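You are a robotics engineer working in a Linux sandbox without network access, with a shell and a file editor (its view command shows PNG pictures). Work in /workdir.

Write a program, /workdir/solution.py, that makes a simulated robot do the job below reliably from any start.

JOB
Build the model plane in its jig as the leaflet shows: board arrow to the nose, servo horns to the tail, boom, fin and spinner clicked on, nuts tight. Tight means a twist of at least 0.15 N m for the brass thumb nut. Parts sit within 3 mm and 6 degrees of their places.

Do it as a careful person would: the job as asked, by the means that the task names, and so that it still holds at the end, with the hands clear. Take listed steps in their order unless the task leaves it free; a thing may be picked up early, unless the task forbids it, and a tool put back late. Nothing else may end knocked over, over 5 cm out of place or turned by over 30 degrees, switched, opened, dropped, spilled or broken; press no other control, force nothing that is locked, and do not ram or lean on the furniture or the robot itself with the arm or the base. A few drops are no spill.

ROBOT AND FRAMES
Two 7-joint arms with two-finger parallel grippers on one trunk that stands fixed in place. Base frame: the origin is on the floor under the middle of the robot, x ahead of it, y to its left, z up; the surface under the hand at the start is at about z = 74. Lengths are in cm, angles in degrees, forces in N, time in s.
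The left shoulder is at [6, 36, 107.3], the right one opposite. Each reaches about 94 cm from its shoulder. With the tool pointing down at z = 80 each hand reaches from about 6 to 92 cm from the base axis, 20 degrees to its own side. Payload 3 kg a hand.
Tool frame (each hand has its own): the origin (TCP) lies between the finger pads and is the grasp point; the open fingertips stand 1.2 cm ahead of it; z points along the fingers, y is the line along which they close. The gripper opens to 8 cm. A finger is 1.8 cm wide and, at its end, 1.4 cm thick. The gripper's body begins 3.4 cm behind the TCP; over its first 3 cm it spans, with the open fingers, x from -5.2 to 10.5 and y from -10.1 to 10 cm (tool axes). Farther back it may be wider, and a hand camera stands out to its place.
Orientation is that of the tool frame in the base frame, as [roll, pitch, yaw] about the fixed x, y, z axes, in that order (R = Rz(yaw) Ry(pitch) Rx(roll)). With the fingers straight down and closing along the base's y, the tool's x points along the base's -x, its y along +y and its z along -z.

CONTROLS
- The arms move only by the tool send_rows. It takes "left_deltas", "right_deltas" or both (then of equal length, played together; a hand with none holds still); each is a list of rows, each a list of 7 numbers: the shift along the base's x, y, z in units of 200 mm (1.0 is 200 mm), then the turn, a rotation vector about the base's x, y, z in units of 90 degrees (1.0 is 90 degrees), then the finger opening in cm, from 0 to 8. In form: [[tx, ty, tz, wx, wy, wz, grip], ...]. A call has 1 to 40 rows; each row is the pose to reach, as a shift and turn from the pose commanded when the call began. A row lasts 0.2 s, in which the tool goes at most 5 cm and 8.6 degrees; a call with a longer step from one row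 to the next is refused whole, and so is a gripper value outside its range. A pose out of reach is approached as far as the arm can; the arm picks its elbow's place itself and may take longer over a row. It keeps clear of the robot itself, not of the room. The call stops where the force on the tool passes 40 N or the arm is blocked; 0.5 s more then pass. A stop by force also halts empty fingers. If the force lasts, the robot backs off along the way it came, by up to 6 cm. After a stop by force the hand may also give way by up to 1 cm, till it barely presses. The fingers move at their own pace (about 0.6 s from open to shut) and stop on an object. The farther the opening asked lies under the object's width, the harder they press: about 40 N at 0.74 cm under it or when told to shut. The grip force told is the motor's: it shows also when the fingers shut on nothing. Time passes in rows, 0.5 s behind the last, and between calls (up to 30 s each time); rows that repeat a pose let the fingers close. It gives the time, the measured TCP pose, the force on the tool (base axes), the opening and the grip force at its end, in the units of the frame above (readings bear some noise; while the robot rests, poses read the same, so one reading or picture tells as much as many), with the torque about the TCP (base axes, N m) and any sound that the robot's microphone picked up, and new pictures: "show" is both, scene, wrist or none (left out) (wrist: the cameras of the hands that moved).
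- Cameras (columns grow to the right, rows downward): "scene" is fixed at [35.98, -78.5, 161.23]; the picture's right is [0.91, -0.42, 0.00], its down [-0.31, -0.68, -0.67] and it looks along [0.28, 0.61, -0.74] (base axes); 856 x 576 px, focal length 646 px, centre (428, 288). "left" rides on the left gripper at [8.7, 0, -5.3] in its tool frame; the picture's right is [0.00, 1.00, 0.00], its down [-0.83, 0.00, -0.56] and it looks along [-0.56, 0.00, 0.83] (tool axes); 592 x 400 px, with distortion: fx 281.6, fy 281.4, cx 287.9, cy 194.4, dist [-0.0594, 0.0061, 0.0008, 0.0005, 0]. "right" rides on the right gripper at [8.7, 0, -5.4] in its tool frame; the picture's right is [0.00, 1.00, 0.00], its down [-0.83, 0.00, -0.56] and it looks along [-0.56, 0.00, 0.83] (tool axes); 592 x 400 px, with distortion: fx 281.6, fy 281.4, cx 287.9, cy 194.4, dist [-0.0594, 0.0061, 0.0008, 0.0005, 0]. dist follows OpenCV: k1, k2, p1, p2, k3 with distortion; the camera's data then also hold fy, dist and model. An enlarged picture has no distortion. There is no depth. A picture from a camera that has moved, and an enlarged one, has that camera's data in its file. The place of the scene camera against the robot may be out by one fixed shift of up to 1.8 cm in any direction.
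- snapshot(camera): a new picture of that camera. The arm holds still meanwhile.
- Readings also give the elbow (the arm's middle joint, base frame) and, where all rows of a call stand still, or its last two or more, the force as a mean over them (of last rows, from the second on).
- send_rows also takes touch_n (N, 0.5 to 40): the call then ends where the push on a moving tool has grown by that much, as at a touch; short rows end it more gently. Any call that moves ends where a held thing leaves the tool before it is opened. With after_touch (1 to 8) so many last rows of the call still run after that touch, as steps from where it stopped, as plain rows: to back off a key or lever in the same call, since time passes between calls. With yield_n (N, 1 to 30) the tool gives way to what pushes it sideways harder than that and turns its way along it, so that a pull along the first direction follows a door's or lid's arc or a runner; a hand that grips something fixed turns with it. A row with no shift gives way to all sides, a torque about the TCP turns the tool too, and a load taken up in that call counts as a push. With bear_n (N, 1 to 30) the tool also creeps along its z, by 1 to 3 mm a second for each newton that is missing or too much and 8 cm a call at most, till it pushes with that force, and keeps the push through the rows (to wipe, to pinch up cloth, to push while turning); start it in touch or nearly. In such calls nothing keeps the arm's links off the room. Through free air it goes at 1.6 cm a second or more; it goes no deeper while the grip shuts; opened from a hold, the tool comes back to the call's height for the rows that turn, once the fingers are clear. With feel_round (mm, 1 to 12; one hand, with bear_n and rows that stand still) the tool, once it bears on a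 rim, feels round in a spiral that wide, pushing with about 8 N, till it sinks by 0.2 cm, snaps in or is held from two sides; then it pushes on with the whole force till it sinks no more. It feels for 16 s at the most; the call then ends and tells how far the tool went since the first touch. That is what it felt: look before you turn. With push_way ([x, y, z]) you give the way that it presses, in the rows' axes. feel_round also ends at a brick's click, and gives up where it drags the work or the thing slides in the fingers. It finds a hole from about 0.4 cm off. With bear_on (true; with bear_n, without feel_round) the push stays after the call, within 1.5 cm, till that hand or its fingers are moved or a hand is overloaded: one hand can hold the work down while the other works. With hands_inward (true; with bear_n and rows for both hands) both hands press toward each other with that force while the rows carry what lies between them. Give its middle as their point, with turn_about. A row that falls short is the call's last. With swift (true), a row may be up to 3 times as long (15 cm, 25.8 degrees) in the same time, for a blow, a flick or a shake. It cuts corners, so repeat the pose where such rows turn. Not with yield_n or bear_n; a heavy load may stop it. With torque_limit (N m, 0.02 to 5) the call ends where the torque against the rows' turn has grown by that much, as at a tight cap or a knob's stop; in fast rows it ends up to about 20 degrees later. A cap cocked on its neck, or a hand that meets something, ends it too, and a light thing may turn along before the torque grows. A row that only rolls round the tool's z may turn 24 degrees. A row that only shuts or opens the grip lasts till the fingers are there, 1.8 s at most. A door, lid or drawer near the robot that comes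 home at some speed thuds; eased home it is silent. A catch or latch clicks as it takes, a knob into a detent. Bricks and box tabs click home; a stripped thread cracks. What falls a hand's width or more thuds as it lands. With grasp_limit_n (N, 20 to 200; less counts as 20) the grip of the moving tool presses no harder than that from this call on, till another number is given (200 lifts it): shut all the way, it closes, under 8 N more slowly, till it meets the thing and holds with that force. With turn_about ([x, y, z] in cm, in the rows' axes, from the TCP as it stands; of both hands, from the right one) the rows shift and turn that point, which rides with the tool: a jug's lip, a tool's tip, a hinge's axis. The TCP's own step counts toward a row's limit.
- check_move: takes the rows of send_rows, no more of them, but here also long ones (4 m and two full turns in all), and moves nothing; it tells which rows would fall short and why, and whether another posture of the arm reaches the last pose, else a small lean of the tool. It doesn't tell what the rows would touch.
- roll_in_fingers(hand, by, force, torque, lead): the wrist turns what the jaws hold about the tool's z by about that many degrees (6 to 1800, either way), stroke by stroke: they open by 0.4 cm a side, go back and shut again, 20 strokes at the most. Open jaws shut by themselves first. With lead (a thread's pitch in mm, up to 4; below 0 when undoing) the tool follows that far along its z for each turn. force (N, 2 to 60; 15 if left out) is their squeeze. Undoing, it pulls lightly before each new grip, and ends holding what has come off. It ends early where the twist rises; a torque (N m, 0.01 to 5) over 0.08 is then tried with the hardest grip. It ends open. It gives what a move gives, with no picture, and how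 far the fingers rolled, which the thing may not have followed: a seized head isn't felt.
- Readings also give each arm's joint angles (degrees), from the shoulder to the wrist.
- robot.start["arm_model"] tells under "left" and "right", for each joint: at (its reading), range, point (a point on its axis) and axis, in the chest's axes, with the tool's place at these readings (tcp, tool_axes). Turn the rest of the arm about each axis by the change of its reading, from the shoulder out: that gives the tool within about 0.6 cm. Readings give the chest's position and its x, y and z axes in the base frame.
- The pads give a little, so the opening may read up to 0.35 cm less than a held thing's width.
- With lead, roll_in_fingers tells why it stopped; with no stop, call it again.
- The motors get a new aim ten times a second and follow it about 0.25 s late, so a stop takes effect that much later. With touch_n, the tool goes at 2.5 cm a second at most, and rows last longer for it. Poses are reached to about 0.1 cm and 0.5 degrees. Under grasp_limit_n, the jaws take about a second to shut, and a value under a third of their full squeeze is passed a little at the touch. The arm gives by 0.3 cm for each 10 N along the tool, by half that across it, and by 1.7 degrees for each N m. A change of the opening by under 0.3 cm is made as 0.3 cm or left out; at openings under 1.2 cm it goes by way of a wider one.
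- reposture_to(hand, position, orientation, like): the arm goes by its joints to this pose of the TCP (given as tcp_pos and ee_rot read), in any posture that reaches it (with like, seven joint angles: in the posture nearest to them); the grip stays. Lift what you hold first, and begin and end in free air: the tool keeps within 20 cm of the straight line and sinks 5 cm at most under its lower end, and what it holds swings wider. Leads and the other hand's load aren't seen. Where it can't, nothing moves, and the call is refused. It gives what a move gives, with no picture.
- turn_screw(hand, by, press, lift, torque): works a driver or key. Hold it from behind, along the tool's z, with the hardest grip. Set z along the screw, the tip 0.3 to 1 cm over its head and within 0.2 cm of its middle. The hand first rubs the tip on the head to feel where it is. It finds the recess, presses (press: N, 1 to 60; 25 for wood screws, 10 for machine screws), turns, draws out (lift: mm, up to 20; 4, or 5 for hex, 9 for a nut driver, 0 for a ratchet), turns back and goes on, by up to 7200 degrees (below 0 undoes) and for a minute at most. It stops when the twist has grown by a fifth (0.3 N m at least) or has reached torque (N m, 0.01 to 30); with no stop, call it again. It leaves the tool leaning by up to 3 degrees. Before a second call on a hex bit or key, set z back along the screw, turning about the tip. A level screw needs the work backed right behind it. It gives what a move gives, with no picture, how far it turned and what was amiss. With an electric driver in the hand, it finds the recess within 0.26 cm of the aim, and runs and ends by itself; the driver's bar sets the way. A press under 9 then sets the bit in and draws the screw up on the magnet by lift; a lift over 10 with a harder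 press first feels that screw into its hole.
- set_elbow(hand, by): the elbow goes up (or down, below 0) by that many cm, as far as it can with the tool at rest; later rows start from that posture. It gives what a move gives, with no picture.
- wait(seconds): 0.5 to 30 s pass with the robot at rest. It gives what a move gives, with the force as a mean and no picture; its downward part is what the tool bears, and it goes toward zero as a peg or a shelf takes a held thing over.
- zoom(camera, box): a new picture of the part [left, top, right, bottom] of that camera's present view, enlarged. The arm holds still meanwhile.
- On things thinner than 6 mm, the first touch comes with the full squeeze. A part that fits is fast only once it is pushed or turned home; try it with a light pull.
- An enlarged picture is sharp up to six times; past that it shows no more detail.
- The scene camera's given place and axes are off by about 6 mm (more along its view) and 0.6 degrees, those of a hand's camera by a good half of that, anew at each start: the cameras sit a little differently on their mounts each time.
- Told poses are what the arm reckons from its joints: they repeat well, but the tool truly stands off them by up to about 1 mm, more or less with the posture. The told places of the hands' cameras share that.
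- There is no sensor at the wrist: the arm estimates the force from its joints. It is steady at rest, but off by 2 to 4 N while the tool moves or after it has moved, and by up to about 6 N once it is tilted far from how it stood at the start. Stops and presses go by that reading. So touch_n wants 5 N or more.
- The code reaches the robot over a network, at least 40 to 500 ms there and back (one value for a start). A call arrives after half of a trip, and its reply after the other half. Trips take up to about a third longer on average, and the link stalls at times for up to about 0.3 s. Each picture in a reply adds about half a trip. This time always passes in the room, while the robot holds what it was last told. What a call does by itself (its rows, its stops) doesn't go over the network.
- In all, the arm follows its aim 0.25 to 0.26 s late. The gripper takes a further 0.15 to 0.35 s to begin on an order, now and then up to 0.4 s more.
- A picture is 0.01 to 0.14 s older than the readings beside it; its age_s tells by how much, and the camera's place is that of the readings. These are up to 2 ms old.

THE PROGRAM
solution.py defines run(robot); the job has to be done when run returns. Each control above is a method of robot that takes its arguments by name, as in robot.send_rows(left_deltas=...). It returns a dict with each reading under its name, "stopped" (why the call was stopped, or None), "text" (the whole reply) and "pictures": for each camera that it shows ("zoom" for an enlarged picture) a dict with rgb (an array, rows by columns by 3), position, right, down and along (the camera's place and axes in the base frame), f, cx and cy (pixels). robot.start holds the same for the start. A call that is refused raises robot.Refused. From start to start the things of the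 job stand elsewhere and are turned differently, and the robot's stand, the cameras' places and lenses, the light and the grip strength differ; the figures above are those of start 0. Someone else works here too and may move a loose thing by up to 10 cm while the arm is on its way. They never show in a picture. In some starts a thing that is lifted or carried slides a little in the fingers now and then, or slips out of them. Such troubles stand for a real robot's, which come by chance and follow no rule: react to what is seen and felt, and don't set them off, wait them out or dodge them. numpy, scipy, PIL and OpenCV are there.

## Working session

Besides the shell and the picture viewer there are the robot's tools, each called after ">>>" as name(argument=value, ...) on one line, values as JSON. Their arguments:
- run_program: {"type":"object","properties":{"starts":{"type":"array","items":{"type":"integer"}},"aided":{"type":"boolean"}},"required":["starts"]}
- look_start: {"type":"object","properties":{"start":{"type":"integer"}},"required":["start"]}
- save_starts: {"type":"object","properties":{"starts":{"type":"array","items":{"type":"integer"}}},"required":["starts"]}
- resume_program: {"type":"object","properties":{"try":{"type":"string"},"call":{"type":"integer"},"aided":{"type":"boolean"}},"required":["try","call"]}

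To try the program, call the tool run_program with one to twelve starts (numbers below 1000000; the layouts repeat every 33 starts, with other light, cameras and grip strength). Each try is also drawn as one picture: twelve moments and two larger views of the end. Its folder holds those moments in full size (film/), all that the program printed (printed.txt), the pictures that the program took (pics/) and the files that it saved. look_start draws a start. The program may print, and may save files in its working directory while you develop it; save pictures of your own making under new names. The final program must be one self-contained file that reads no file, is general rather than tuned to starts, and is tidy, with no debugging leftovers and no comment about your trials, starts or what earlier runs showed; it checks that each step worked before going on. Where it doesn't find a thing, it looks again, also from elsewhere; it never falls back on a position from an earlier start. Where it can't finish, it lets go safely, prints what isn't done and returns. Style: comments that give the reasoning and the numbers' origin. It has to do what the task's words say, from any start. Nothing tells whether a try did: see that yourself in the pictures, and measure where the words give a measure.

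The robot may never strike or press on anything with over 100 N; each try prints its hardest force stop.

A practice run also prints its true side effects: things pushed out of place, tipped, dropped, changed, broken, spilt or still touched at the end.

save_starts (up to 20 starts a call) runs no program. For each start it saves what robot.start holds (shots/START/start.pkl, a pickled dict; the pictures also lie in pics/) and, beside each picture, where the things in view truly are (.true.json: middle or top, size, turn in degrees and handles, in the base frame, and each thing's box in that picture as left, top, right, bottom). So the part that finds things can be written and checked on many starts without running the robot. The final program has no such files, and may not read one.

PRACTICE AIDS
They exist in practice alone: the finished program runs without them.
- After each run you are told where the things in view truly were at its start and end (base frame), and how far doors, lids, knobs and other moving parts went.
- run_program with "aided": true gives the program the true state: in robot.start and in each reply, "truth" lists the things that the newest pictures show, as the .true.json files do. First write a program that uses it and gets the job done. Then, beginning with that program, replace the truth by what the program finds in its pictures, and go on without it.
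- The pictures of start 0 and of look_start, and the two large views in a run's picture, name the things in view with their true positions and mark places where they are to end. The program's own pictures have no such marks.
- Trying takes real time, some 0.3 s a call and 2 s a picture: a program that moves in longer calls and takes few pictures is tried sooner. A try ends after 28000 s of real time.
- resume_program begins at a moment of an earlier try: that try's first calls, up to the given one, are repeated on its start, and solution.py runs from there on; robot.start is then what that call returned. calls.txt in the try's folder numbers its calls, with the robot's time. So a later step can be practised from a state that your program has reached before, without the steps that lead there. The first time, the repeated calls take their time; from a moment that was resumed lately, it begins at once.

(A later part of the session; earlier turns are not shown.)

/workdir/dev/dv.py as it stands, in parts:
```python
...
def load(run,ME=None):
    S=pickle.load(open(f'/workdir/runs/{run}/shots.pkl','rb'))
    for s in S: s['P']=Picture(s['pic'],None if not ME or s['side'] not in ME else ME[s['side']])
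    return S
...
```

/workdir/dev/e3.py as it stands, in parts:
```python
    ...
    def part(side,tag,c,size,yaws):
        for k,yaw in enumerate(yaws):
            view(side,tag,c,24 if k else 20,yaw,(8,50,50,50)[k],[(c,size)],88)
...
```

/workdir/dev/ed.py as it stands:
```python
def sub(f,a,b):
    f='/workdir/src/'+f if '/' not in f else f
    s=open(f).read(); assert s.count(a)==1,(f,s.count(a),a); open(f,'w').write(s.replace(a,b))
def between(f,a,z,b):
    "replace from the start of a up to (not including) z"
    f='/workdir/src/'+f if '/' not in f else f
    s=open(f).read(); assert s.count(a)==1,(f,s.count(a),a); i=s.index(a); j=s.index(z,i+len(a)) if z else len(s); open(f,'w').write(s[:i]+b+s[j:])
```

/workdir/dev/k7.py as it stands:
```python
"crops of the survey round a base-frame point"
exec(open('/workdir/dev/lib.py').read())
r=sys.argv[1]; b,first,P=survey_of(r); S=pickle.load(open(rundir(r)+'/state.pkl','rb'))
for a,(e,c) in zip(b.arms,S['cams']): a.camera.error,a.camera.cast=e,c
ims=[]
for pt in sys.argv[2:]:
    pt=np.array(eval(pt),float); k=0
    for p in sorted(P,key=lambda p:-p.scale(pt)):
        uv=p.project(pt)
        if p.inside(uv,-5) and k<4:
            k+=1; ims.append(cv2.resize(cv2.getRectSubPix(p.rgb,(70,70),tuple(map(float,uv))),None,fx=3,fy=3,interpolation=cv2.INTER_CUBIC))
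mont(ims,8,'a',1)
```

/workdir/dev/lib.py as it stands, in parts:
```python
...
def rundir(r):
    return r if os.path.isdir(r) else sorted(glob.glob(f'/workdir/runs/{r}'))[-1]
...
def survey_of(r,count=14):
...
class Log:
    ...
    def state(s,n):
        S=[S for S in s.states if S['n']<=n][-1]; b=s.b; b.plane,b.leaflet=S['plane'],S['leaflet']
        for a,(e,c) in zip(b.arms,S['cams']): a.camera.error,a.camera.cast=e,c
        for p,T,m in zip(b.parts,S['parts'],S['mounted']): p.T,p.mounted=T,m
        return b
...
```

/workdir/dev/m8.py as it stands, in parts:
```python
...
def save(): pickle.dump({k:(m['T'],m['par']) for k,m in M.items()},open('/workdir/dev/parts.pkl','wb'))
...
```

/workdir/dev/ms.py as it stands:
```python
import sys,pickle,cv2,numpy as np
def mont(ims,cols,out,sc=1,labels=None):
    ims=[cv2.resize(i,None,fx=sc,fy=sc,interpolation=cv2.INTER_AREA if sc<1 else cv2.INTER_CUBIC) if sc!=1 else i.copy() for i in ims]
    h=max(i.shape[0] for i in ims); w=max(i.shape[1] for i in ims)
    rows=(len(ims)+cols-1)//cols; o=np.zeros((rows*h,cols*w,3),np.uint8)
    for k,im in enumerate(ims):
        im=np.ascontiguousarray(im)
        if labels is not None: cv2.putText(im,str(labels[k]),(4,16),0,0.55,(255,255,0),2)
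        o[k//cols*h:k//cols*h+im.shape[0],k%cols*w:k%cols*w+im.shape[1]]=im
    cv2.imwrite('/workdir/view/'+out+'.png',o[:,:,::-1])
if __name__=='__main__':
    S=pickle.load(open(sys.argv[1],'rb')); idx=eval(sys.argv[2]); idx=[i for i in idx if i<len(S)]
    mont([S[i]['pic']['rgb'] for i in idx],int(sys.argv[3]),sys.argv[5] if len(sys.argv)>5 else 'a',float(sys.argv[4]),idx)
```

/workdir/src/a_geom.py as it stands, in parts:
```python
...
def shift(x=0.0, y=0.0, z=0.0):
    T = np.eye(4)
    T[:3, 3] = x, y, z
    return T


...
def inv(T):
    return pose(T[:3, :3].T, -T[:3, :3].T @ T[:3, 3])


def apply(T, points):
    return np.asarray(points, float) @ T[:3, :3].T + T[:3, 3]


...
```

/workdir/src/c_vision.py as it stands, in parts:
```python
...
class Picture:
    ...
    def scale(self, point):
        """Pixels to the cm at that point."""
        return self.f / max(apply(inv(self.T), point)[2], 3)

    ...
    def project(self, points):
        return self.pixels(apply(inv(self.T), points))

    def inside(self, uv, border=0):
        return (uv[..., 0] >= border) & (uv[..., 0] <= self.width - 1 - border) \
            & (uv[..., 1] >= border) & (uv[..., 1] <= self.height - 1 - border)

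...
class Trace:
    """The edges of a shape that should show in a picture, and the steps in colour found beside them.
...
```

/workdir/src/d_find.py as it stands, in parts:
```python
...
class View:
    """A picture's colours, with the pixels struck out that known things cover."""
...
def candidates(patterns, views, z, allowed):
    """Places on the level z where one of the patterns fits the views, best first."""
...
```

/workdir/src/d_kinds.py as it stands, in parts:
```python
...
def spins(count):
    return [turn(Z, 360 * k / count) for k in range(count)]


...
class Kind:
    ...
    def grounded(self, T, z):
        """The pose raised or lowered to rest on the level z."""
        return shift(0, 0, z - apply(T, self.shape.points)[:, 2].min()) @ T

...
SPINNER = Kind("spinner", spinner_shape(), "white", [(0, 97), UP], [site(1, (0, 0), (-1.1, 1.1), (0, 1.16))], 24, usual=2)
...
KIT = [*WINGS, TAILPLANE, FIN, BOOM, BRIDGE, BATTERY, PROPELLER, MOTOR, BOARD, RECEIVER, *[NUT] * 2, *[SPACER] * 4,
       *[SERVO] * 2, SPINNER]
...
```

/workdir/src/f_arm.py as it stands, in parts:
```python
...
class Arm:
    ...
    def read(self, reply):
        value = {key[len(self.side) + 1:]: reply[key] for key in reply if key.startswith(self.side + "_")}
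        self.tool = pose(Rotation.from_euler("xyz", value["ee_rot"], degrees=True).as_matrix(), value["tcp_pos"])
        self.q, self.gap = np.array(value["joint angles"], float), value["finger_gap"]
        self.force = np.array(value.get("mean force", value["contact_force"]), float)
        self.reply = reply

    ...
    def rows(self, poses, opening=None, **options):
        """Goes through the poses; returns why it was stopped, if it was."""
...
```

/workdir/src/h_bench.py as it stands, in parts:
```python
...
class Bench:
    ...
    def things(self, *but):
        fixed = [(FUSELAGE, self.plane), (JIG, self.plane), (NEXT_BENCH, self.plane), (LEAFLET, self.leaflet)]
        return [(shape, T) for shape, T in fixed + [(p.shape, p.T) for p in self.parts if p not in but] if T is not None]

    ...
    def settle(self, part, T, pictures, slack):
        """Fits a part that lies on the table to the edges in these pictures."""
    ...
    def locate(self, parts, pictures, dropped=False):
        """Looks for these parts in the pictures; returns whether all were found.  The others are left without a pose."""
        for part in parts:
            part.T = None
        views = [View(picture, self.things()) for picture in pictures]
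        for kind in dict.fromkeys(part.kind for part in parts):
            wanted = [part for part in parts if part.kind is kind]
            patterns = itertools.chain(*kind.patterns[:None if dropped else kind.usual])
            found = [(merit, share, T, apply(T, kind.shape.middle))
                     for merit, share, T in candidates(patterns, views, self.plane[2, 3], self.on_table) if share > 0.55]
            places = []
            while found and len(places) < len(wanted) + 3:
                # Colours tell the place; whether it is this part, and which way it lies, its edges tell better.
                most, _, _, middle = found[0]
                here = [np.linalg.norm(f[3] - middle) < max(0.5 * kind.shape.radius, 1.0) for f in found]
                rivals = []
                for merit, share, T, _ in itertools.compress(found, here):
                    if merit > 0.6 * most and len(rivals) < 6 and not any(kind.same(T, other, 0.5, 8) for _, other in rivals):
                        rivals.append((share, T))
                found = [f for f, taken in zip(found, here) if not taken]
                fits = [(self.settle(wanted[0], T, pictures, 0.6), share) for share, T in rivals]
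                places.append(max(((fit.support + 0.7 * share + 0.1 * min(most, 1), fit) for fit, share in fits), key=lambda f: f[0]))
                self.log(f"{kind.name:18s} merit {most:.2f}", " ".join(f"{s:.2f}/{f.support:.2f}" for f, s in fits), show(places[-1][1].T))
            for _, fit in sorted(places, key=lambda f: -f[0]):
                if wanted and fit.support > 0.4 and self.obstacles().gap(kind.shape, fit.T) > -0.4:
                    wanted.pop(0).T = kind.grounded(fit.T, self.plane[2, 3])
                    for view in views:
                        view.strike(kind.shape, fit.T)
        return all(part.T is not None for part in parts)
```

```bash
cd /workdir && grep -h spinner runs/031_start35/locate.txt runs/031_start42/locate.txt runs/032_start52/locate.txt runs/032_start48/locate.txt; cat src/c_vision.py
```

```text
spinner            merit 0.53 0.69/0.43 0.68/0.42 0.67/0.50 0.68/0.61 [ 55.48 -32.21  74.12  -7.89   8.81   6.29]
spinner            merit 0.18 0.90/0.85 0.87/0.86 0.79/0.53 [  19.49  -52.03   75.35 -180.     80.85  -94.76]
spinner            merit 0.15 0.88/0.83 0.82/0.53 [ 18.57 -49.78  75.2  180.    86.51 132.3 ]
spinner            merit 0.18 0.87/0.56 0.88/0.41 0.83/0.48 [  23.19  -43.19   75.26 -180.     80.44 -129.9 ]
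spinner            merit 0.10 0.56/0.50 [ 42.35 -48.39  75.52 180.    79.74  45.35]


# ----------------------------------------------------------------------------------------------
# Pictures, and fitting a shape's edges to them.
# ----------------------------------------------------------------------------------------------

# Colours against the bare table's (which counts as grey of value 1): hue and its tolerance in degrees,
# then the spans of saturation and value.  Taken from the parts' pixels under different lights.
PAINTS = {"white": (0, 180, -1, 0.2, 1.27, 99), "black": (0, 180, -1, 2, 0, 0.42), "slate": (0, 180, -1, 0.22, 0.25, 0.78),
          "grey": (0, 180, -1, 0.22, 0.3, 0.88), "yellow": (47, 9, 0.5, 2, 0.3, 99), "brass": (46, 10, 0.42, 2, 0.2, 99),
          "orange": (19, 8, 0.42, 2, 0.3, 99), "red": (0, 11, 0.42, 2, 0.25, 99), "card": (31, 8, 0.24, 0.54, 0.6, 99),
          "wood": (32, 10, 0.26, 0.7, 0.25, 99), "purple": (262, 20, 0.17, 2, 0.3, 99), "blue": (221, 17, 0.35, 2, 0.25, 99),
          "mint": (135, 28, 0.11, 0.4, 0.8, 99), "green": (138, 22, 0.36, 2, 0.3, 99)}


def ramp(value, edge, width):
    return np.clip((value - edge) / width + 0.5, 0, 1)


class Camera:
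    """What is known about one camera: how it sits against its told place, and how it shows the table's grey."""

    def __init__(self):
        self.error, self.cast = np.eye(4), None


class Picture:
    """One picture as from a plain pinhole camera.  T is the camera's pose: x right, y down, z ahead."""

    def __init__(self, data, camera, hand=()):
        rgb = np.ascontiguousarray(data["rgb"][:, :, :3])
        self.height, self.width = rgb.shape[:2]
        # The told centre counts from the picture's corner, OpenCV from the first pixel's middle.
        self.f, self.centre = float(data["f"]), np.array([data["cx"], data["cy"]], float) - 0.5
        if data.get("dist") is not None:
            K = np.array([[self.f, 0, self.centre[0]], [0, data.get("fy", self.f), self.centre[1]], [0, 0, 1]])
            plain = K.copy()
            plain[1, 1] = self.f
            maps = cv2.initUndistortRectifyMap(K, np.array(data["dist"], float), None, plain,
                                               (self.width, self.height), cv2.CV_32FC1)
            rgb = cv2.remap(rgb, *maps, cv2.INTER_CUBIC, borderMode=cv2.BORDER_REPLICATE)
        self.rgb, self.camera, self.hand = rgb, camera, list(hand)
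        axes = np.array([data["right"], data["down"], data["along"]], float).T
        self.told = pose(Rotation.from_matrix(axes).as_matrix(), data["position"])

    @property
    def T(self):
        return self.told @ self.camera.error

    @property
    def eye(self):
        return self.T[:3, 3]

    @cached_property
    def smooth(self):
        return cv2.GaussianBlur(self.rgb.astype(np.float32), (0, 0), 0.8)

    def scale(self, point):
        """Pixels to the cm at that point."""
        return self.f / max(apply(inv(self.T), point)[2], 3)

    def pixels(self, local):
        """Where points given in the camera's frame show."""
        return self.centre + self.f * local[..., :2] / np.maximum(local[..., 2:], 1e-3)

    def project(self, points):
        return self.pixels(apply(inv(self.T), points))

    def inside(self, uv, border=0):
        return (uv[..., 0] >= border) & (uv[..., 0] <= self.width - 1 - border) \
            & (uv[..., 1] >= border) & (uv[..., 1] <= self.height - 1 - border)

    def on_level(self, uv, z):
        """The points at height z that show at these pixels."""
        uv = np.asarray(uv, float)
        rays = np.concatenate([(uv - self.centre) / self.f, np.ones(uv.shape[:-1] + (1,))], -1) @ self.T[:3, :3].T
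        return self.eye + rays * (z - self.eye[2]) / np.minimum(rays[..., 2:], -1e-3)

    def covered(self, things, grown=0):
        """A mask of the pixels that these (shape, pose) pairs cover, grown by so many pixels."""
        mask = np.zeros((self.height, self.width), np.uint8)
        for shape, T in things:
            M = inv(self.T) @ T
            for solid in shape.solids:
                local = apply(M, solid.points)
                front, back = local[local[:, 2] >= 1], local[local[:, 2] < 1]
                if len(front):
                    # What reaches behind the camera is cut off 1 cm ahead of it.
                    cuts = front[:, None] + (back - front[:, None]) * (front[:, None, 2:] - 1) / (front[:, None, 2:] - back[:, 2:])
                    uv = self.pixels(np.vstack([front, cuts.reshape(-1, 3)]))
                    cv2.fillConvexPoly(mask, cv2.convexHull((uv * 8).astype(np.int32)), 1, cv2.LINE_8, 3)
        return cv2.dilate(mask, np.ones((2 * grown + 1,) * 2, np.uint8)) > 0

    def paints(self, hidden):
        """For each paint, how well each pixel agrees with it (0 to 255).  Most of what isn't hidden is table."""
        rgb = cv2.GaussianBlur(self.rgb.astype(np.float32), (0, 0), 0.6) + 1
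        few, bare = rgb[::6, ::6], ~hidden[::6, ::6] | hidden.all()
        if self.camera.cast is None:
            self.camera.cast = np.median(few[bare] / few[bare].mean(1, keepdims=True), axis=0)
        few = few / self.camera.cast
        bare &= np.ptp(few, axis=2) < 0.2 * few.max(2)
        # The table's brightness varies with shadows: take the median over a third of a radian round each pixel.
        level = np.where(bare, few.max(2), np.median(few.max(2)[bare]) if bare.any() else 128)
        if self.f < 700:
            level = cv2.medianBlur(np.clip(level, 1, 255).astype(np.uint8), int(self.f / 36) * 2 + 1)
            level = cv2.resize(level.astype(np.float32), (self.width, self.height))[..., None]
        else:
            level = np.float32(np.median(level))
        hue, saturation, value = cv2.split(cv2.cvtColor(rgb / self.camera.cast / level, cv2.COLOR_RGB2HSV))
        return {name: (255 * ramp(tolerance, np.abs((hue - h + 180) % 360 - 180), 5 if tolerance < 180 else 1e-3)
                       * ramp(saturation, s0, 0.08) * ramp(s1, saturation, 0.08)
                       * ramp(value, v0, 0.15 * v0 + 1e-3) * ramp(v1, value, 0.15)).astype(np.uint8)
                for name, (h, tolerance, s0, s1, v0, v1) in PAINTS.items()}


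class Trace:
    """The edges of a shape that should show in a picture, and the steps in colour found beside them.

    `reach` is how many pixels to either side are searched; `others` are (shape, pose) pairs that may hide it.
    """

    def __init__(self, picture, shape, T, reach, others=(), most=500, region=None):
        self.picture = picture
        M = inv(picture.T) @ T
        eye = inv(M)[:3, 3]
        rays = unit(eye - shape.at)
        c1, c2 = np.sum(shape.n1 * rays, 1), np.sum(shape.n2 * rays, 1)
        i = np.flatnonzero(np.where(shape.smooth, c1 * c2 < 0, np.maximum(c1, c2) > 0.1))
        if region is not None:
            i = i[region(shape.at[i])]
        local = apply(M, shape.at[i])
        uv = picture.pixels(local)
        seen = (local[:, 2] > 1) & picture.inside(uv, 4)
        i, local, uv = i[seen], local[seen], uv[seen]
        tangent = picture.pixels(local + shape.along[i] @ M[:3, :3].T * shape.length[i, None]) - uv
        run = np.cumsum(np.linalg.norm(tangent, axis=1))
        spacing = max(2.5, run[-1] / (1.5 * most)) if len(run) else 1
        pick = np.flatnonzero(np.diff(np.floor(run / spacing), prepend=0) > 0)
        pick = pick[~shape.hides(eye, shape.at[i[pick]])]
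        for other, place in [*others, *picture.hand]:
            N = inv(place) @ T
            pick = pick[~other.hides(apply(N, eye), apply(N, shape.at[i[pick]]), other.slack)]
        self.index = i[pick]
        self.at, self.uv, self.tangent = shape.at[self.index], uv[pick], unit(tangent[pick])
        self.outline = (c1 * c2)[self.index] < 0
        self.normal = self.tangent[:, ::-1] * (1, -1)
        self._search(int(np.ceil(reach)) + 1)

    def _search(self, reach, keep=4):
        n = len(self.at)
        self.offset, self.strength = np.zeros((n, keep)), np.zeros((n, keep))
        if not n:
            return
        s = np.arange(-reach - 1, reach + 2)
        line = self.uv[:, None] + s[None, :, None] * self.normal[:, None]
        profile = sum(cv2.remap(self.picture.smooth, (line + k * self.tangent[:, None]).astype(np.float32), None,
                                cv2.INTER_LINEAR, borderMode=cv2.BORDER_REPLICATE) for k in (-1.5, 0, 1.5)) / 3
        step = np.linalg.norm(profile[:, 2:] - profile[:, :-2], axis=2) / (2 * np.sqrt(3))
        before, here, after = step[:, :-2], step[:, 1:-1], step[:, 2:]
        # A peak counts by how far it stands over its flanks, which leaves out soft shadows.
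        padded = np.pad(step, ((0, 0), (3, 3)), mode="edge")
        flank = (padded[:, 1:-7] + padded[:, 7:-1]) / 2
        peak = np.where((here >= before) & (here > after), np.maximum(here - 0.7 * flank, 0), 0)
        best = np.argsort(-peak, axis=1)[:, :keep]
        fine = 0.5 * (before - after) / np.minimum(before - 2 * here + after, -1e-6)
        rows = np.arange(n)[:, None]
        self.offset[:, :best.shape[1]] = best - (reach - 1) + np.clip(fine[rows, best], -0.5, 0.5)
        # Grain gives steps of under 1 grey level a pixel; from about 4 on, a step is surely an edge.
        self.strength[:, :best.shape[1]] = peak[rows, best] ** 2 / (peak[rows, best] ** 2 + 2.0 ** 2)

    def misfit(self, M, sigma):
        """For the shape at pose M in the camera's frame: each point's distance to its edge in pixels,
        how much to trust that, and the distance's derivative by the point's place in the camera's frame."""
        local = apply(M, self.at)
        moved = np.sum((self.picture.pixels(local) - self.uv) * self.normal, 1)
        gaps = self.offset - moved[:, None]
        chance = self.strength * np.exp(-0.5 * (gaps / sigma) ** 2)
        total = chance.sum(1)
        gap = (chance * gaps).sum(1) / (total + 1e-12)
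        scale = self.picture.f / local[:, 2:]
        slope = np.c_[self.normal * scale, -np.sum(self.normal * local[:, :2], 1, keepdims=True) * scale / local[:, 2:]]
        return gap, total / (total + 0.25), slope

    def support(self, M, sigma=1.0):
        """For each point, how surely an edge lies within about sigma pixels of it (0 to 1)."""
        moved = np.sum((self.picture.pixels(apply(M, self.at)) - self.uv) * self.normal, 1)
        return (self.strength * np.exp(-0.5 * ((self.offset - moved[:, None]) / sigma) ** 2)).max(1)


class Fit:
    """A shape's pose, moved so that its edges fall on those in the pictures.

    `spread` says how far off the pose T may be: three shifts and three angles, in `axes`, about `pivot`.
    `slack` is how far beside each edge to search (cm).  Afterwards `T` is the pose, `moved` the nudge that led
    to it, `covariance` that nudge's, and `support` the share of the `count` edge points that were found.
    """

    def __init__(self, shape, T, pictures, spread, slack, axes=np.eye(4), pivot=None, others=(), region=None):
        middle = apply(T, shape.middle) if pivot is None else pivot
        spread = np.r_[spread[:3], np.radians(spread[3:])]
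        self.T, self.frame, self.moved, self.covariance = T, pose(axes, middle), np.zeros(6), np.diag(spread ** 2)
        self.support, self.count = 0.0, 0
        reach = slack
        while True:
            traces = [Trace(p, shape, self.T, min(reach * p.scale(middle) + 2, 70), others, region=region) for p in pictures]
            traces = [t for t in traces if len(t.at) >= 8]
            if not traces:
                return
            # The shapes are right to about 0.15 mm, and no edge is found to better than a pixel.
            floor = [max(1.0, 0.015 * t.picture.scale(middle)) for t in traces]
            sigmas = [max(low, reach * t.picture.scale(middle) / 3) for low, t in zip(floor, traces)]
            if reach == slack:
                self.moved = self._guess(traces, sigmas, spread, slack)
                sigmas = [max(low, sigma / 2) for low, sigma in zip(floor, sigmas)]
            for _ in range(5):
                self.T = self.frame @ nudge(self.moved) @ inv(self.frame) @ T
                H, b = np.diag(spread ** -2), -self.moved / spread ** 2
                for t, sigma in zip(traces, sigmas):
                    gap, trust, J = self._slopes(t, sigma)
                    # Errors along an edge go together: a picture is worth some 40 separate measurements.
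                    weight = trust * min(1, 40 / len(gap)) / (sigma / 2) ** 2
                    # An outline that is 0.06 mm too wide all round shows just like one that is nearer.
                    swell = np.sum(unit(t.uv - t.uv.mean(0)) * t.normal, 1) * 0.006 * t.picture.scale(middle)
                    pull = (J - np.outer(swell, (swell * weight) @ J) / (swell ** 2 @ weight + 1)).T * weight
                    H, b = H + pull @ J, b + pull @ gap
                self.moved += np.linalg.solve(H, b)
            self.T = self.frame @ nudge(self.moved) @ inv(self.frame) @ T
            if reach < slack and sigmas == floor:
                break
            reach /= 2.5
        found = np.concatenate([t.support(inv(t.picture.T) @ self.T, 1.3 * sigma) for t, sigma in zip(traces, sigmas)])
        self.support, self.count, self.covariance = found.mean(), len(found), np.linalg.inv(H)

    def _slopes(self, trace, sigma):
        to_camera = inv(trace.picture.T)
        gap, trust, slope = trace.misfit(to_camera @ self.T, sigma)
        slope = slope @ (to_camera @ self.frame)[:3, :3]
        return gap, trust, np.c_[slope, np.cross(apply(inv(self.frame) @ self.T, trace.at) - self.moved[:3], slope)]

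    def _guess(self, traces, sigmas, spread, slack):
        """The best of many trial nudges, lest an edge be drawn to its neighbour."""
        lever = np.linalg.norm(apply(inv(self.frame) @ self.T, traces[0].at), axis=1).mean()
        size = np.minimum(spread, slack / 2 / np.array([1, 1, 1, lever, lever, lever]))
        draws = size * np.random.default_rng(0).normal(size=(600, 6)) * np.linspace(0, 1.2, 600)[:, None] ** 0.5
        score = -0.5 * np.sum((draws / spread) ** 2, 1)
        for t, sigma in zip(traces, sigmas):
            few = slice(None, None, len(t.at) // 150 + 1)
            moved = draws @ self._slopes(t, sigma)[2][few].T
            near = t.strength[few] * np.exp(-2 * ((t.offset[few] - moved[..., None]) / sigma) ** 2)
            score += near.max(2).mean(1) * min(len(t.at), 100)
        return draws[score.argmax()]grep: runs/032_start52/locate.txt: No such file or directory
grep: runs/032_start48/locate.txt: No such file or directory
```

```bash
cd /workdir && python dev/k7.py 031_start35 "55.48,-32.21,75" "19.49,-52.03,75.35" && cp view/a.png view/b.png && python dev/k7.py 031_start42 "23.19,-43.19,75.26" "42.35,-48.39,75.5" && python - <<'E'
from PIL import Image
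a=Image.open('/workdir/view/b.png');b=Image.open('/workdir/view/a.png')
c=Image.new('RGB',(max(a.width,b.width),a.height+b.height));c.paste(a,(0,0));c.paste(b,(0,a.height));c.save('/workdir/view/a.png')
E
```

```text
(no output)
```

View /workdir/view/a.png

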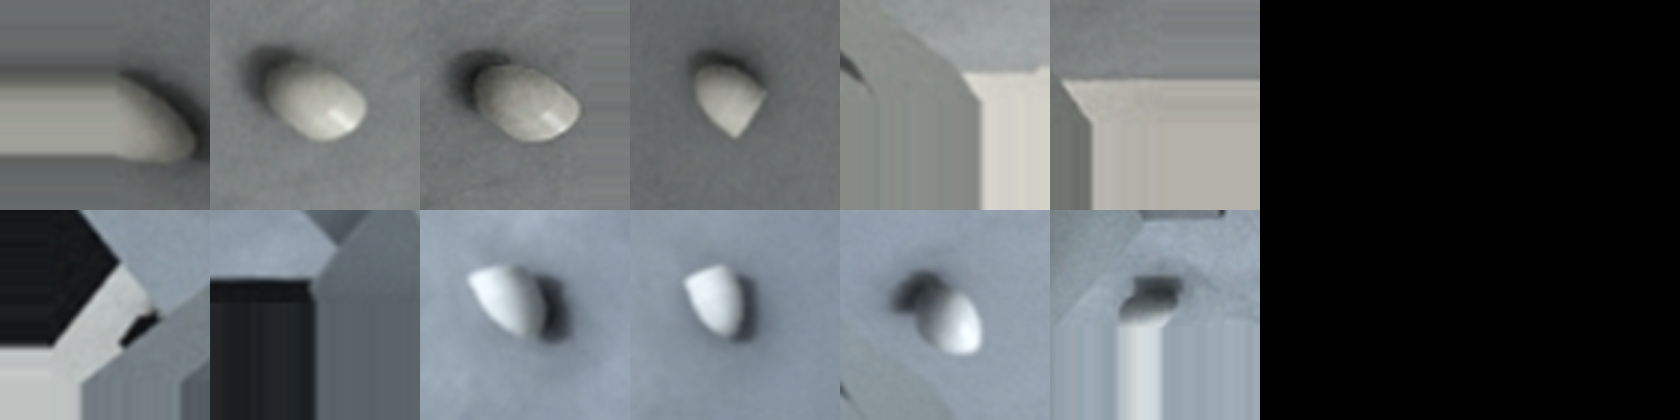

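```bash
cd /workdir && cat > dev/k9.py <<'E'
exec(open('/workdir/dev/lib.py').read())
T=[];F=[]
FIX={'032_start48':('spinner',(54.8,-48.3,75)),'032_start50':('propeller',(86.3,36.8,74.5)),'031_start35':('spinner',(55.5,-32.2,75)),'031_start42':('spinner',(42.35,-48.4,75))}
rel=[]
for r in open('/workdir/dev/surveys.txt').read().split():
    S=pickle.load(open(rundir(r)+'/state.pkl','rb')); true=[(k.name,apply(P,k.shape.middle)) for k,P in zip(KIT,S['parts']) if P is not None]
    if r in FIX: true=[t for t in true if t[0]!=FIX[r][0]]+[(FIX[r][0],np.array(FIX[r][1]))]
    rel+=[np.r_[apply(inv(S['plane']),m)[:2],m[:2]] for n,m in true]
    for row in pickle.load(open(rundir(r)+'/rows.pkl','rb')):
        (T if any(n==row[1] and np.linalg.norm((m-row[6])[:2])<1.5 for n,m in true) else F).append(row)
print(np.min(rel,0),np.max(rel,0))
f=lambda x:'%s %s m%.2f sh%.2f su%.2f n%d g%.1f'%(x[0][-7:],x[1][:8],*x[2:6],x[7])
rad={k.name:k.shape.radius for k in KIT}
for kk in (10,20,30):
  for ws,wm in ((.7,.1),(.7,.4),(.4,.4),(.4,.7)):
    ev=lambda x:(x[4]*x[5]+.2*kk*rad[x[1]])/(x[5]+kk*rad[x[1]])
    sc=lambda x:ev(x)+ws*x[3]+wm*min(x[2],1)
    mar=[]
    for key in {(x[0],x[1]) for x in T}:
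        t=[sc(x) for x in T if (x[0],x[1])==key]; ff=[(sc(x),x) for x in F if (x[0],x[1])==key and ev(x)>.4 and x[7]>-.4]
        if ff: s,x=max(ff,key=lambda a:a[0]); mar.append((min(t)-s,f(x)))
    print(kk,ws,wm,'min ev true %.2f'%min(map(ev,T)),len(mar),[('%.2f'%m,x) for m,x in sorted(mar)[:2]])
for n in ('propeller','spinner'):
    print(n,[('%.2f/%.2f/%d'%(x[2],x[4],x[5])) for x in T if x[1]==n])
E
python dev/k9.py
```

```text
[-58.04 -31.61  30.43 -57.43] [47.61 30.71 92.74 65.73]
10 0.7 0.1 min ev true 0.47 15 [('0.04', 'start35 spinner m0.15 sh0.88 su0.83 n9 g2.5'), ('0.17', 'start50 propelle m0.11 sh0.74 su0.88 n72 g-0.3')]
10 0.7 0.4 min ev true 0.47 15 [('0.16', 'start35 spinner m0.15 sh0.88 su0.83 n9 g2.5'), ('0.25', 'start48 propelle m0.18 sh0.71 su0.64 n100 g2.5')]
10 0.4 0.4 min ev true 0.47 15 [('0.21', 'start35 spinner m0.15 sh0.88 su0.83 n9 g2.5'), ('0.26', 'start48 propelle m0.18 sh0.71 su0.64 n100 g2.5')]
10 0.4 0.7 min ev true 0.47 15 [('0.30', 'start48 propelle m0.18 sh0.71 su0.64 n100 g2.5'), ('0.33', 'start35 spinner m0.15 sh0.88 su0.83 n9 g2.5')]
20 0.7 0.1 min ev true 0.44 3 [('0.22', 'start50 propelle m0.11 sh0.74 su0.88 n72 g-0.3'), ('0.40', 'start35 tailplan m0.84 sh0.79 su0.47 n703 g-0.1')]
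20 0.7 0.4 min ev true 0.44 3 [('0.37', 'start50 propelle m0.11 sh0.74 su0.88 n72 g-0.3'), ('0.45', 'start35 tailplan m0.84 sh0.79 su0.47 n703 g-0.1')]
20 0.4 0.4 min ev true 0.44 3 [('0.38', 'start50 propelle m0.11 sh0.74 su0.88 n72 g-0.3'), ('0.44', 'start35 tailplan m0.84 sh0.79 su0.47 n703 g-0.1')]
20 0.4 0.7 min ev true 0.44 3 [('0.49', 'start35 tailplan m0.84 sh0.79 su0.47 n703 g-0.1'), ('0.53', 'start50 propelle m0.11 sh0.74 su0.88 n72 g-0.3')]
30 0.7 0.1 min ev true 0.40 2 [('0.38', 'start35 tailplan m0.84 sh0.79 su0.47 n703 g-0.1'), ('0.57', 'start48 boom m0.48 sh0.62 su0.47 n1027 g2.5')]
30 0.7 0.4 min ev true 0.40 2 [('0.43', 'start35 tailplan m0.84 sh0.79 su0.47 n703 g-0.1'), ('0.72', 'start48 boom m0.48 sh0.62 su0.47 n1027 g2.5')]
30 0.4 0.4 min ev true 0.40 2 [('0.42', 'start35 tailplan m0.84 sh0.79 su0.47 n703 g-0.1'), ('0.62', 'start48 boom m0.48 sh0.62 su0.47 n1027 g2.5')]
30 0.4 0.7 min ev true 0.40 2 [('0.47', 'start35 tailplan m0.84 sh0.79 su0.47 n703 g-0.1'), ('0.78', 'start48 boom m0.48 sh0.62 su0.47 n1027 g2.5')]
propeller ['0.53/0.74/600', '0.48/0.78/355', '0.52/0.74/416', '0.83/0.84/433', '0.89/0.72/588', '1.53/0.77/622', '0.40/0.74/539', '0.79/0.79/594', '0.59/0.81/329', '0.71/0.77/512', '0.82/0.80/409', '0.36/0.88/115', '0.39/0.72/562', '0.44/0.78/578', '0.48/0.80/572', '0.31/0.76/435', '0.66/0.76/497', '0.61/0.74/429', '0.66/0.74/455', '0.63/0.84/406', '0.44/0.80/484', '0.90/0.78/586', '0.75/0.80/370']
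spinner ['0.44/0.81/163', '1.05/0.92/159', '0.73/0.82/132', '0.53/0.61/110', '0.91/0.89/159', '0.30/0.88/120', '1.35/0.80/207', '1.12/0.85/196', '0.51/0.81/164', '0.10/0.50/144', '0.76/0.93/117', '0.20/0.78/143', '0.26/0.75/142', '0.46/0.87/77', '0.92/0.89/181', '0.25/0.78/129', '0.58/0.83/110', '0.64/0.85/100', '1.09/0.84/193', '0.83/0.82/200', '1.24/0.81/161', '0.39/0.79/122', '0.62/0.86/127']
```

```bash
cd /workdir && python - <<'E'
exec(open('dev/ed.py').read())
sub('src/h_bench.py','''                fits = [(self.settle(wanted[0], T, pictures, 0.6), share) for share, T in rivals]
                places.append(max(((fit.support + 0.7 * share + 0.1 * min(most, 1), fit) for fit, share in fits), key=lambda f: f[0]))
''','''                fits = [(self.settle(wanted[0], T, pictures, 0.6), share) for share, T in rivals]
                for fit, _ in fits:
                    # A glimpse of a few edge points proves little: by chance, a fifth of them meet some edge.
                    fit.support += (0.2 - fit.support) / (1 + fit.count / (20 * kind.shape.radius))
                places.append(max(((fit.support + 0.6 * share + 0.4 * min(most, 1), fit) for fit, share in fits), key=lambda f: f[0]))
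''')
E
cat > dev/k10.py <<'E'
"overlay of a kind's located pose on the survey"
exec(open('/workdir/dev/lib.py').read())
ims=[]
for r in sys.argv[2:]:
    b,first,P=survey_of(r); S=pickle.load(open(rundir(r)+'/state.pkl','rb')); b.plane,b.leaflet=S['plane'],S['leaflet']
    for a,(e,c) in zip(b.arms,S['cams']): a.camera.error,a.camera.cast=e,c
    for p,T in zip(b.parts,S['parts']): p.T=T
    ps=[p for p in b.parts if p.kind.name==sys.argv[1]]; b.locate(ps,P); part=ps[0]; pt=apply(part.T,part.shape.middle); k=0
    for p in sorted(P,key=lambda p:-p.scale(pt)):
        uv=p.project(pt)
        if p.inside(uv,5) and k<4:
            k+=1; im=cv2.resize(cv2.getRectSubPix(p.rgb,(50,50),tuple(map(float,uv))),None,fx=5,fy=5,interpolation=cv2.INTER_CUBIC)
            for q in Trace(p,part.shape,part.T,1).uv: cv2.circle(im,tuple(((q-uv+25)*5).astype(int)),1,(255,0,0),-1)
            ims.append(im)
mont(ims,4,'a',1)
E
python dev/k10.py spinner 031_start35 031_start42; grep -n "def spinner_shape" -A8 src/b_kit.py
```

```text
spinner            merit 0.53 0.69/0.39 0.69/0.38 0.68/0.44 0.68/0.51 [ 55.48 -32.21  74.12  -7.89   8.81   6.29]
spinner            merit 0.18 0.90/0.32 0.87/0.32 0.79/0.27 [  19.49  -52.03   75.35 -180.     80.85  -94.76]
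spinner            merit 0.15 0.88/0.32 0.82/0.27 [ 18.57 -49.78  75.2  180.    86.51 132.3 ]
spinner            merit 0.10 0.56/0.44 [ 42.35 -48.39  75.52 180.    79.74  45.35]
135:def spinner_shape():
136-    profile = [(0, 1.1), (1.16, 1.1), (1.7, 1.01), (2.2, 0.8), (2.6, 0.52), (2.8, 0.28), (2.88, 0.05)]
137-    return Shape([lathe(0, 0, profile, "white")], [hole(0, 0, 0, 0.29, up=-1)], step=0.05)
138-
139-
140-def nut_shape():
141-    return Shape([disc(0.35, 1.3, 1.2, 0.05, "brass"), lathe(0, 0, [(0, 0.7), (0.35, 0.7)], "brass")],
142-                 through([(0, 0)], 1.3, 0.387), step=0.05)
143-
```

View /workdir/view/a.png

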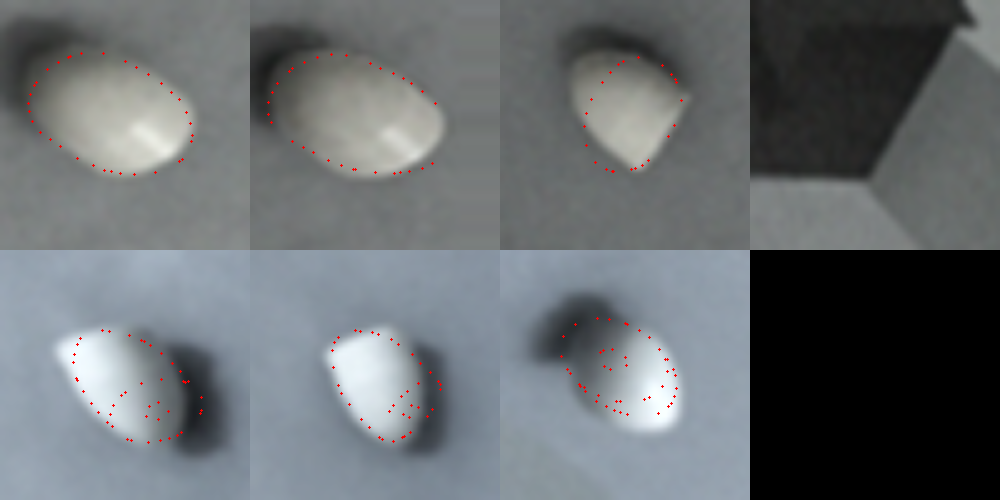

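```bash
cd /workdir && python - <<'E'
exec(open('dev/ed.py').read())
sub('src/h_bench.py','''                found = [f for f, taken in zip(found, here) if not taken]
                fits = [(self.settle(wanted[0], T, pictures, 0.6), share) for share, T in rivals]
''','''                found = [f for f, taken in zip(found, here) if not taken]
                if kind is SPINNER:
                    # Its shaded end isn't white, so the colours don't tell which way it points.
                    rivals += [(rivals[0][0], kind.grounded(shift(*middle) @ S @ kind.rests[0] @ shift(*-kind.shape.middle - 0.5 * Z), table))
                               for S in spins(12)]
                fits = [(self.settle(wanted[0], T, pictures, 0.6), share) for share, T in rivals]
''')
sub('src/h_bench.py','''        views = [View(picture, self.things()) for picture in pictures]
        for kind in dict''','''        views, table = [View(picture, self.things()) for picture in pictures], self.plane[2, 3]
        for kind in dict''')
sub('src/h_bench.py','candidates(patterns, views, self.plane[2, 3], self.on_table)','candidates(patterns, views, table, self.on_table)')
sub('src/h_bench.py','kind.grounded(fit.T, self.plane[2, 3])\n                    for view','kind.grounded(fit.T, table)\n                    for view')
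E
grep -n "class Shape" -A45 src/a_geom.py | grep -n middle; python dev/k10.py spinner 031_start35 031_start42 032_start48 031_start45
```

```text
10:150-        self.middle, self.size = (low + high) / 2, high - low
11:151-        self.radius = np.linalg.norm(self.points - self.middle, axis=1).max()
spinner            merit 0.53 0.69/0.39 0.69/0.38 0.68/0.44 0.68/0.51 0.69/0.31 0.69/0.40 0.69/0.50 0.69/0.35 0.69/0.35 0.69/0.38 0.69/0.37 0.69/0.39 0.69/0.43 0.69/0.36 0.69/0.32 0.69/0.34 [ 55.48 -32.21  74.12  -7.89   8.81   6.29]
spinner            merit 0.18 0.90/0.32 0.87/0.32 0.79/0.27 0.90/0.29 0.90/0.28 0.90/0.32 0.90/0.31 0.90/0.30 0.90/0.19 0.90/0.22 0.90/0.23 0.90/0.17 0.90/0.23 0.90/0.25 0.90/0.26 [  19.38  -51.89   75.33  180.     81.38 -102.8 ]
spinner            merit 0.15 0.88/0.32 0.82/0.27 0.88/0.27 0.88/0.26 0.88/0.28 0.88/0.20 0.88/0.20 0.88/0.28 0.88/0.14 0.88/0.21 0.88/0.29 0.88/0.32 0.88/0.20 0.88/0.31 [ 18.57 -49.78  75.2  180.    86.51 132.3 ]
spinner            merit 0.10 0.56/0.44 0.56/0.59 0.56/0.60 0.56/0.26 0.56/0.31 0.56/0.41 0.56/0.45 0.56/0.42 0.56/0.43 0.56/0.44 0.56/0.41 0.56/0.38 0.56/0.38 [  40.5   -49.73   75.07 -180.     85.87 -158.15]
spinner            merit 0.25 0.64/0.65 0.64/0.33 0.64/0.31 0.64/0.37 0.64/0.46 0.64/0.47 0.64/0.44 0.64/0.42 0.64/0.41 0.64/0.39 0.64/0.65 0.64/0.64 0.64/0.42 [  54.76  -48.33   75.17 -180.     82.93  114.62]
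spinner            merit 0.06 0.69/0.28 0.66/0.28 0.69/0.20 0.69/0.16 0.69/0.20 0.69/0.22 0.69/0.19 0.69/0.35 0.69/0.40 0.69/0.33 0.69/0.24 0.69/0.26 0.69/0.22 0.69/0.26 [ 57.24 -39.5   75.18 180.    84.53  -4.98]
spinner            merit 0.05 0.73/0.32 0.73/0.33 0.73/0.26 0.73/0.32 0.73/0.20 0.73/0.20 0.73/0.30 0.73/0.31 0.73/0.30 0.73/0.32 0.73/0.21 0.73/0.32 0.73/0.32 [  99.62   11.04   75.3   180.     82.66 -159.2 ]
spinner            merit 0.20 0.63/0.66 0.63/0.36 0.63/0.32 0.63/0.36 0.63/0.39 0.63/0.42 0.63/0.41 0.63/0.40 0.63/0.37 0.63/0.41 0.63/0.65 0.63/0.64 0.63/0.40 [ 68.64 -29.97  75.22 180.    82.26 103.77]
spinner            merit 0.05 0.70/0.34 0.70/0.34 0.70/0.21 0.70/0.40 0.70/0.32 0.70/0.39 0.70/0.26 0.70/0.31 0.70/0.32 0.70/0.28 0.70/0.27 0.70/0.30 0.70/0.35 [ 88.98 -19.09  75.1    0.    89.87  90.81]
spinner            merit 0.04 0.71/0.31 0.59/0.27 0.71/0.34 0.71/0.24 0.71/0.44 0.71/0.44 0.71/0.24 0.71/0.30 0.71/0.32 0.71/0.20 0.71/0.28 0.71/0.20 0.71/0.20 0.71/0.20 [ 90.99 -19.06  75.02  -0.    86.78  91.32]
```

View /workdir/view/a.png

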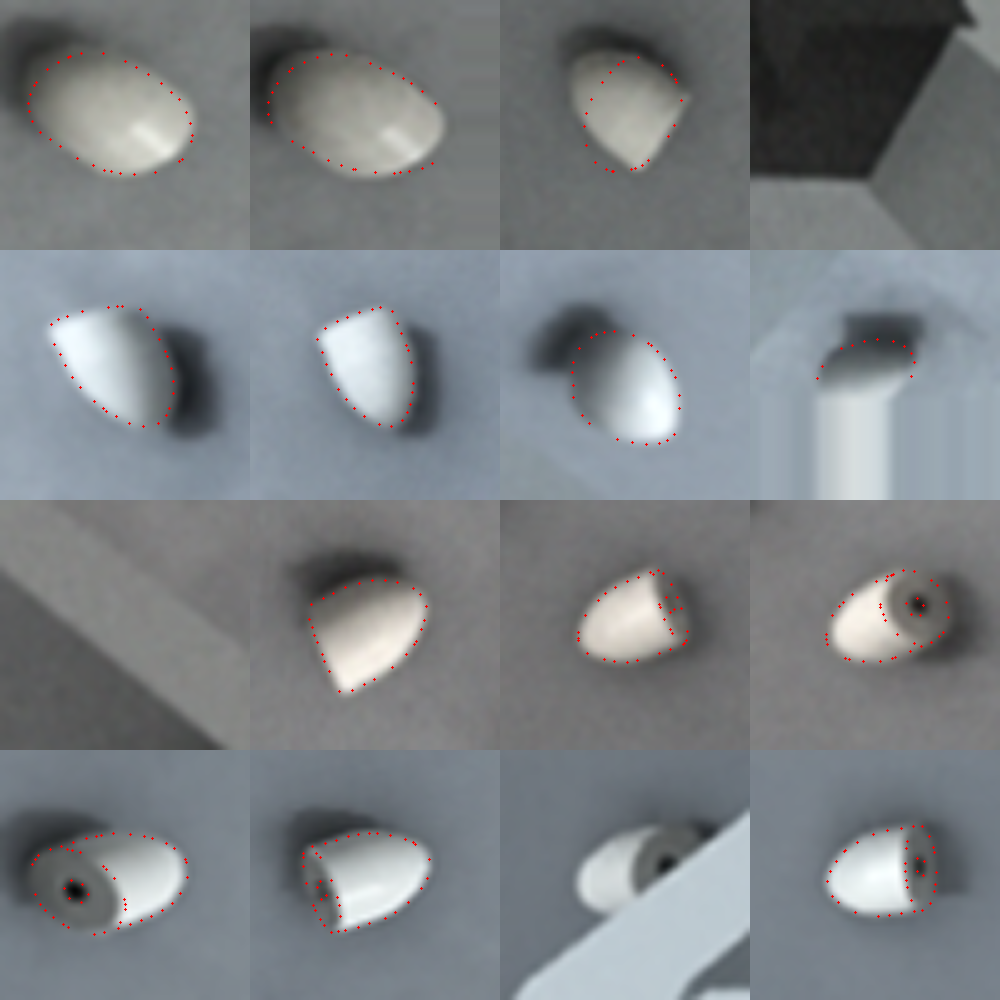

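```bash
cd /workdir && python - <<'E'
exec(open('dev/ed.py').read())
sub('src/h_bench.py','''shift(*-kind.shape.middle - 0.5 * Z), table))
                               for S in spins(12)]
                fits = [(self.settle(wanted[0], T, pictures, 0.6), share)''','''shift(*-kind.shape.middle), table))
                               for S in spins(12)]
                fits = [(self.settle(wanted[0], T, pictures, 1.0 if kind is SPINNER else 0.6), share)''')
E
python dev/k10.py spinner 031_start35 031_start42 032_start48 031_start45 | cut -c1-260
```

```text
spinner            merit 0.53 0.69/0.41 0.69/0.40 0.68/0.45 0.68/0.49 0.69/0.35 0.69/0.67 0.69/0.66 0.69/0.61 0.69/0.38 0.69/0.41 0.69/0.39 0.69/0.41 0.69/0.45 0.69/0.44 0.69/0.39 0.69/0.35 [  55.11  -32.84   75.13 -180.     83.86 -126.3 ]
spinner            merit 0.18 0.90/0.32 0.87/0.20 0.79/0.20 0.90/0.28 0.90/0.26 0.90/0.20 0.90/0.30 0.90/0.29 0.90/0.28 0.90/0.23 0.90/0.20 0.90/0.26 0.90/0.29 0.90/0.29 0.90/0.25 [  19.39  -51.89   75.36 -180.     79.96 -103.25]
spinner            merit 0.15 0.88/0.27 0.82/0.27 0.88/0.31 0.88/0.25 0.88/0.30 0.88/0.32 0.88/0.20 0.88/0.20 0.88/0.24 0.88/0.21 0.88/0.32 0.88/0.30 0.88/0.32 0.88/0.27 [  19.31  -49.73   75.26 -180.     83.99   97.21]
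spinner            merit 0.10 0.56/0.44 0.56/0.57 0.56/0.61 0.56/0.57 0.56/0.41 0.56/0.46 0.56/0.48 0.56/0.43 0.56/0.41 0.56/0.43 0.56/0.39 0.56/0.40 0.56/0.39 [  40.48  -49.72   75.09 -180.     83.66 -159.62]
spinner            merit 0.25 0.64/0.65 0.64/0.39 0.64/0.39 0.64/0.47 0.64/0.47 0.64/0.48 0.64/0.44 0.64/0.46 0.64/0.43 0.64/0.39 0.64/0.64 0.64/0.65 0.64/0.63 [  54.79  -48.32   75.19 -180.     82.98  113.11]
spinner            merit 0.06 0.69/0.27 0.66/0.28 0.69/0.28 0.69/0.19 0.69/0.22 0.69/0.25 0.69/0.34 0.69/0.40 0.69/0.36 0.69/0.28 0.69/0.26 0.69/0.29 0.69/0.28 0.69/0.29 [ 57.2  -39.49  75.17 180.    87.09  -7.22]
spinner            merit 0.05 0.73/0.30 0.73/0.32 0.73/0.27 0.73/0.36 0.73/0.30 0.73/0.29 0.73/0.22 0.73/0.31 0.73/0.32 0.73/0.20 0.73/0.31 0.73/0.31 0.73/0.33 [  99.87   11.06   75.35 -180.     80.54 -155.67]
spinner            merit 0.20 0.63/0.66 0.63/0.37 0.63/0.46 0.63/0.47 0.63/0.46 0.63/0.51 0.63/0.40 0.63/0.41 0.63/0.37 0.63/0.41 0.63/0.64 0.63/0.63 0.63/0.65 [ 68.63 -29.97  75.22 180.    82.54 104.15]
spinner            merit 0.05 0.70/0.32 0.70/0.33 0.70/0.31 0.70/0.44 0.70/0.43 0.70/0.31 0.70/0.34 0.70/0.33 0.70/0.33 0.70/0.33 0.70/0.29 0.70/0.34 0.70/0.34 [ 89.47 -19.07  75.    -0.    86.    89.49]
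spinner            merit 0.04 0.71/0.32 0.59/0.30 0.71/0.32 0.71/0.33 0.71/0.26 0.71/0.44 0.71/0.19 0.71/0.32 0.71/0.35 0.71/0.33 0.71/0.31 0.71/0.36 0.71/0.25 0.71/0.33 [ 91.37 -19.05  75.02  -0.    86.83  91.38]
```

```bash
cd /workdir && python - <<'E'
exec(open('dev/ed.py').read())
sub('src/h_bench.py','if share > 0.55]','if share > 0.45]')
sub('src/h_bench.py','if merit > 0.6 * most and','if merit >= most - 0.4 * abs(most) and')
E
cat dev/surveys.txt | xargs -P2 -n4 python dev/k5.py 2>&1 | cut -c1-200
```

```text
017_start0 9s []
031_start37 10s []
031_start38 10s []
018_start3 11s []
031_start39 12s []
030_start34 12s []
031_start35 12s []
031_start40 13s []
031_start77 10s []
031_start41 13s []
032_start46 11s []
031_start42 10s []
032_start47 10s []
031_start43 9s []
032_start48 11s []
031_start45 12s []
032_start53 10s []
032_start49 12s []
032_start50 9s []
032_start54 11s []
032_start55 9s []
032_start51 10s []
032_start52 11s []
```

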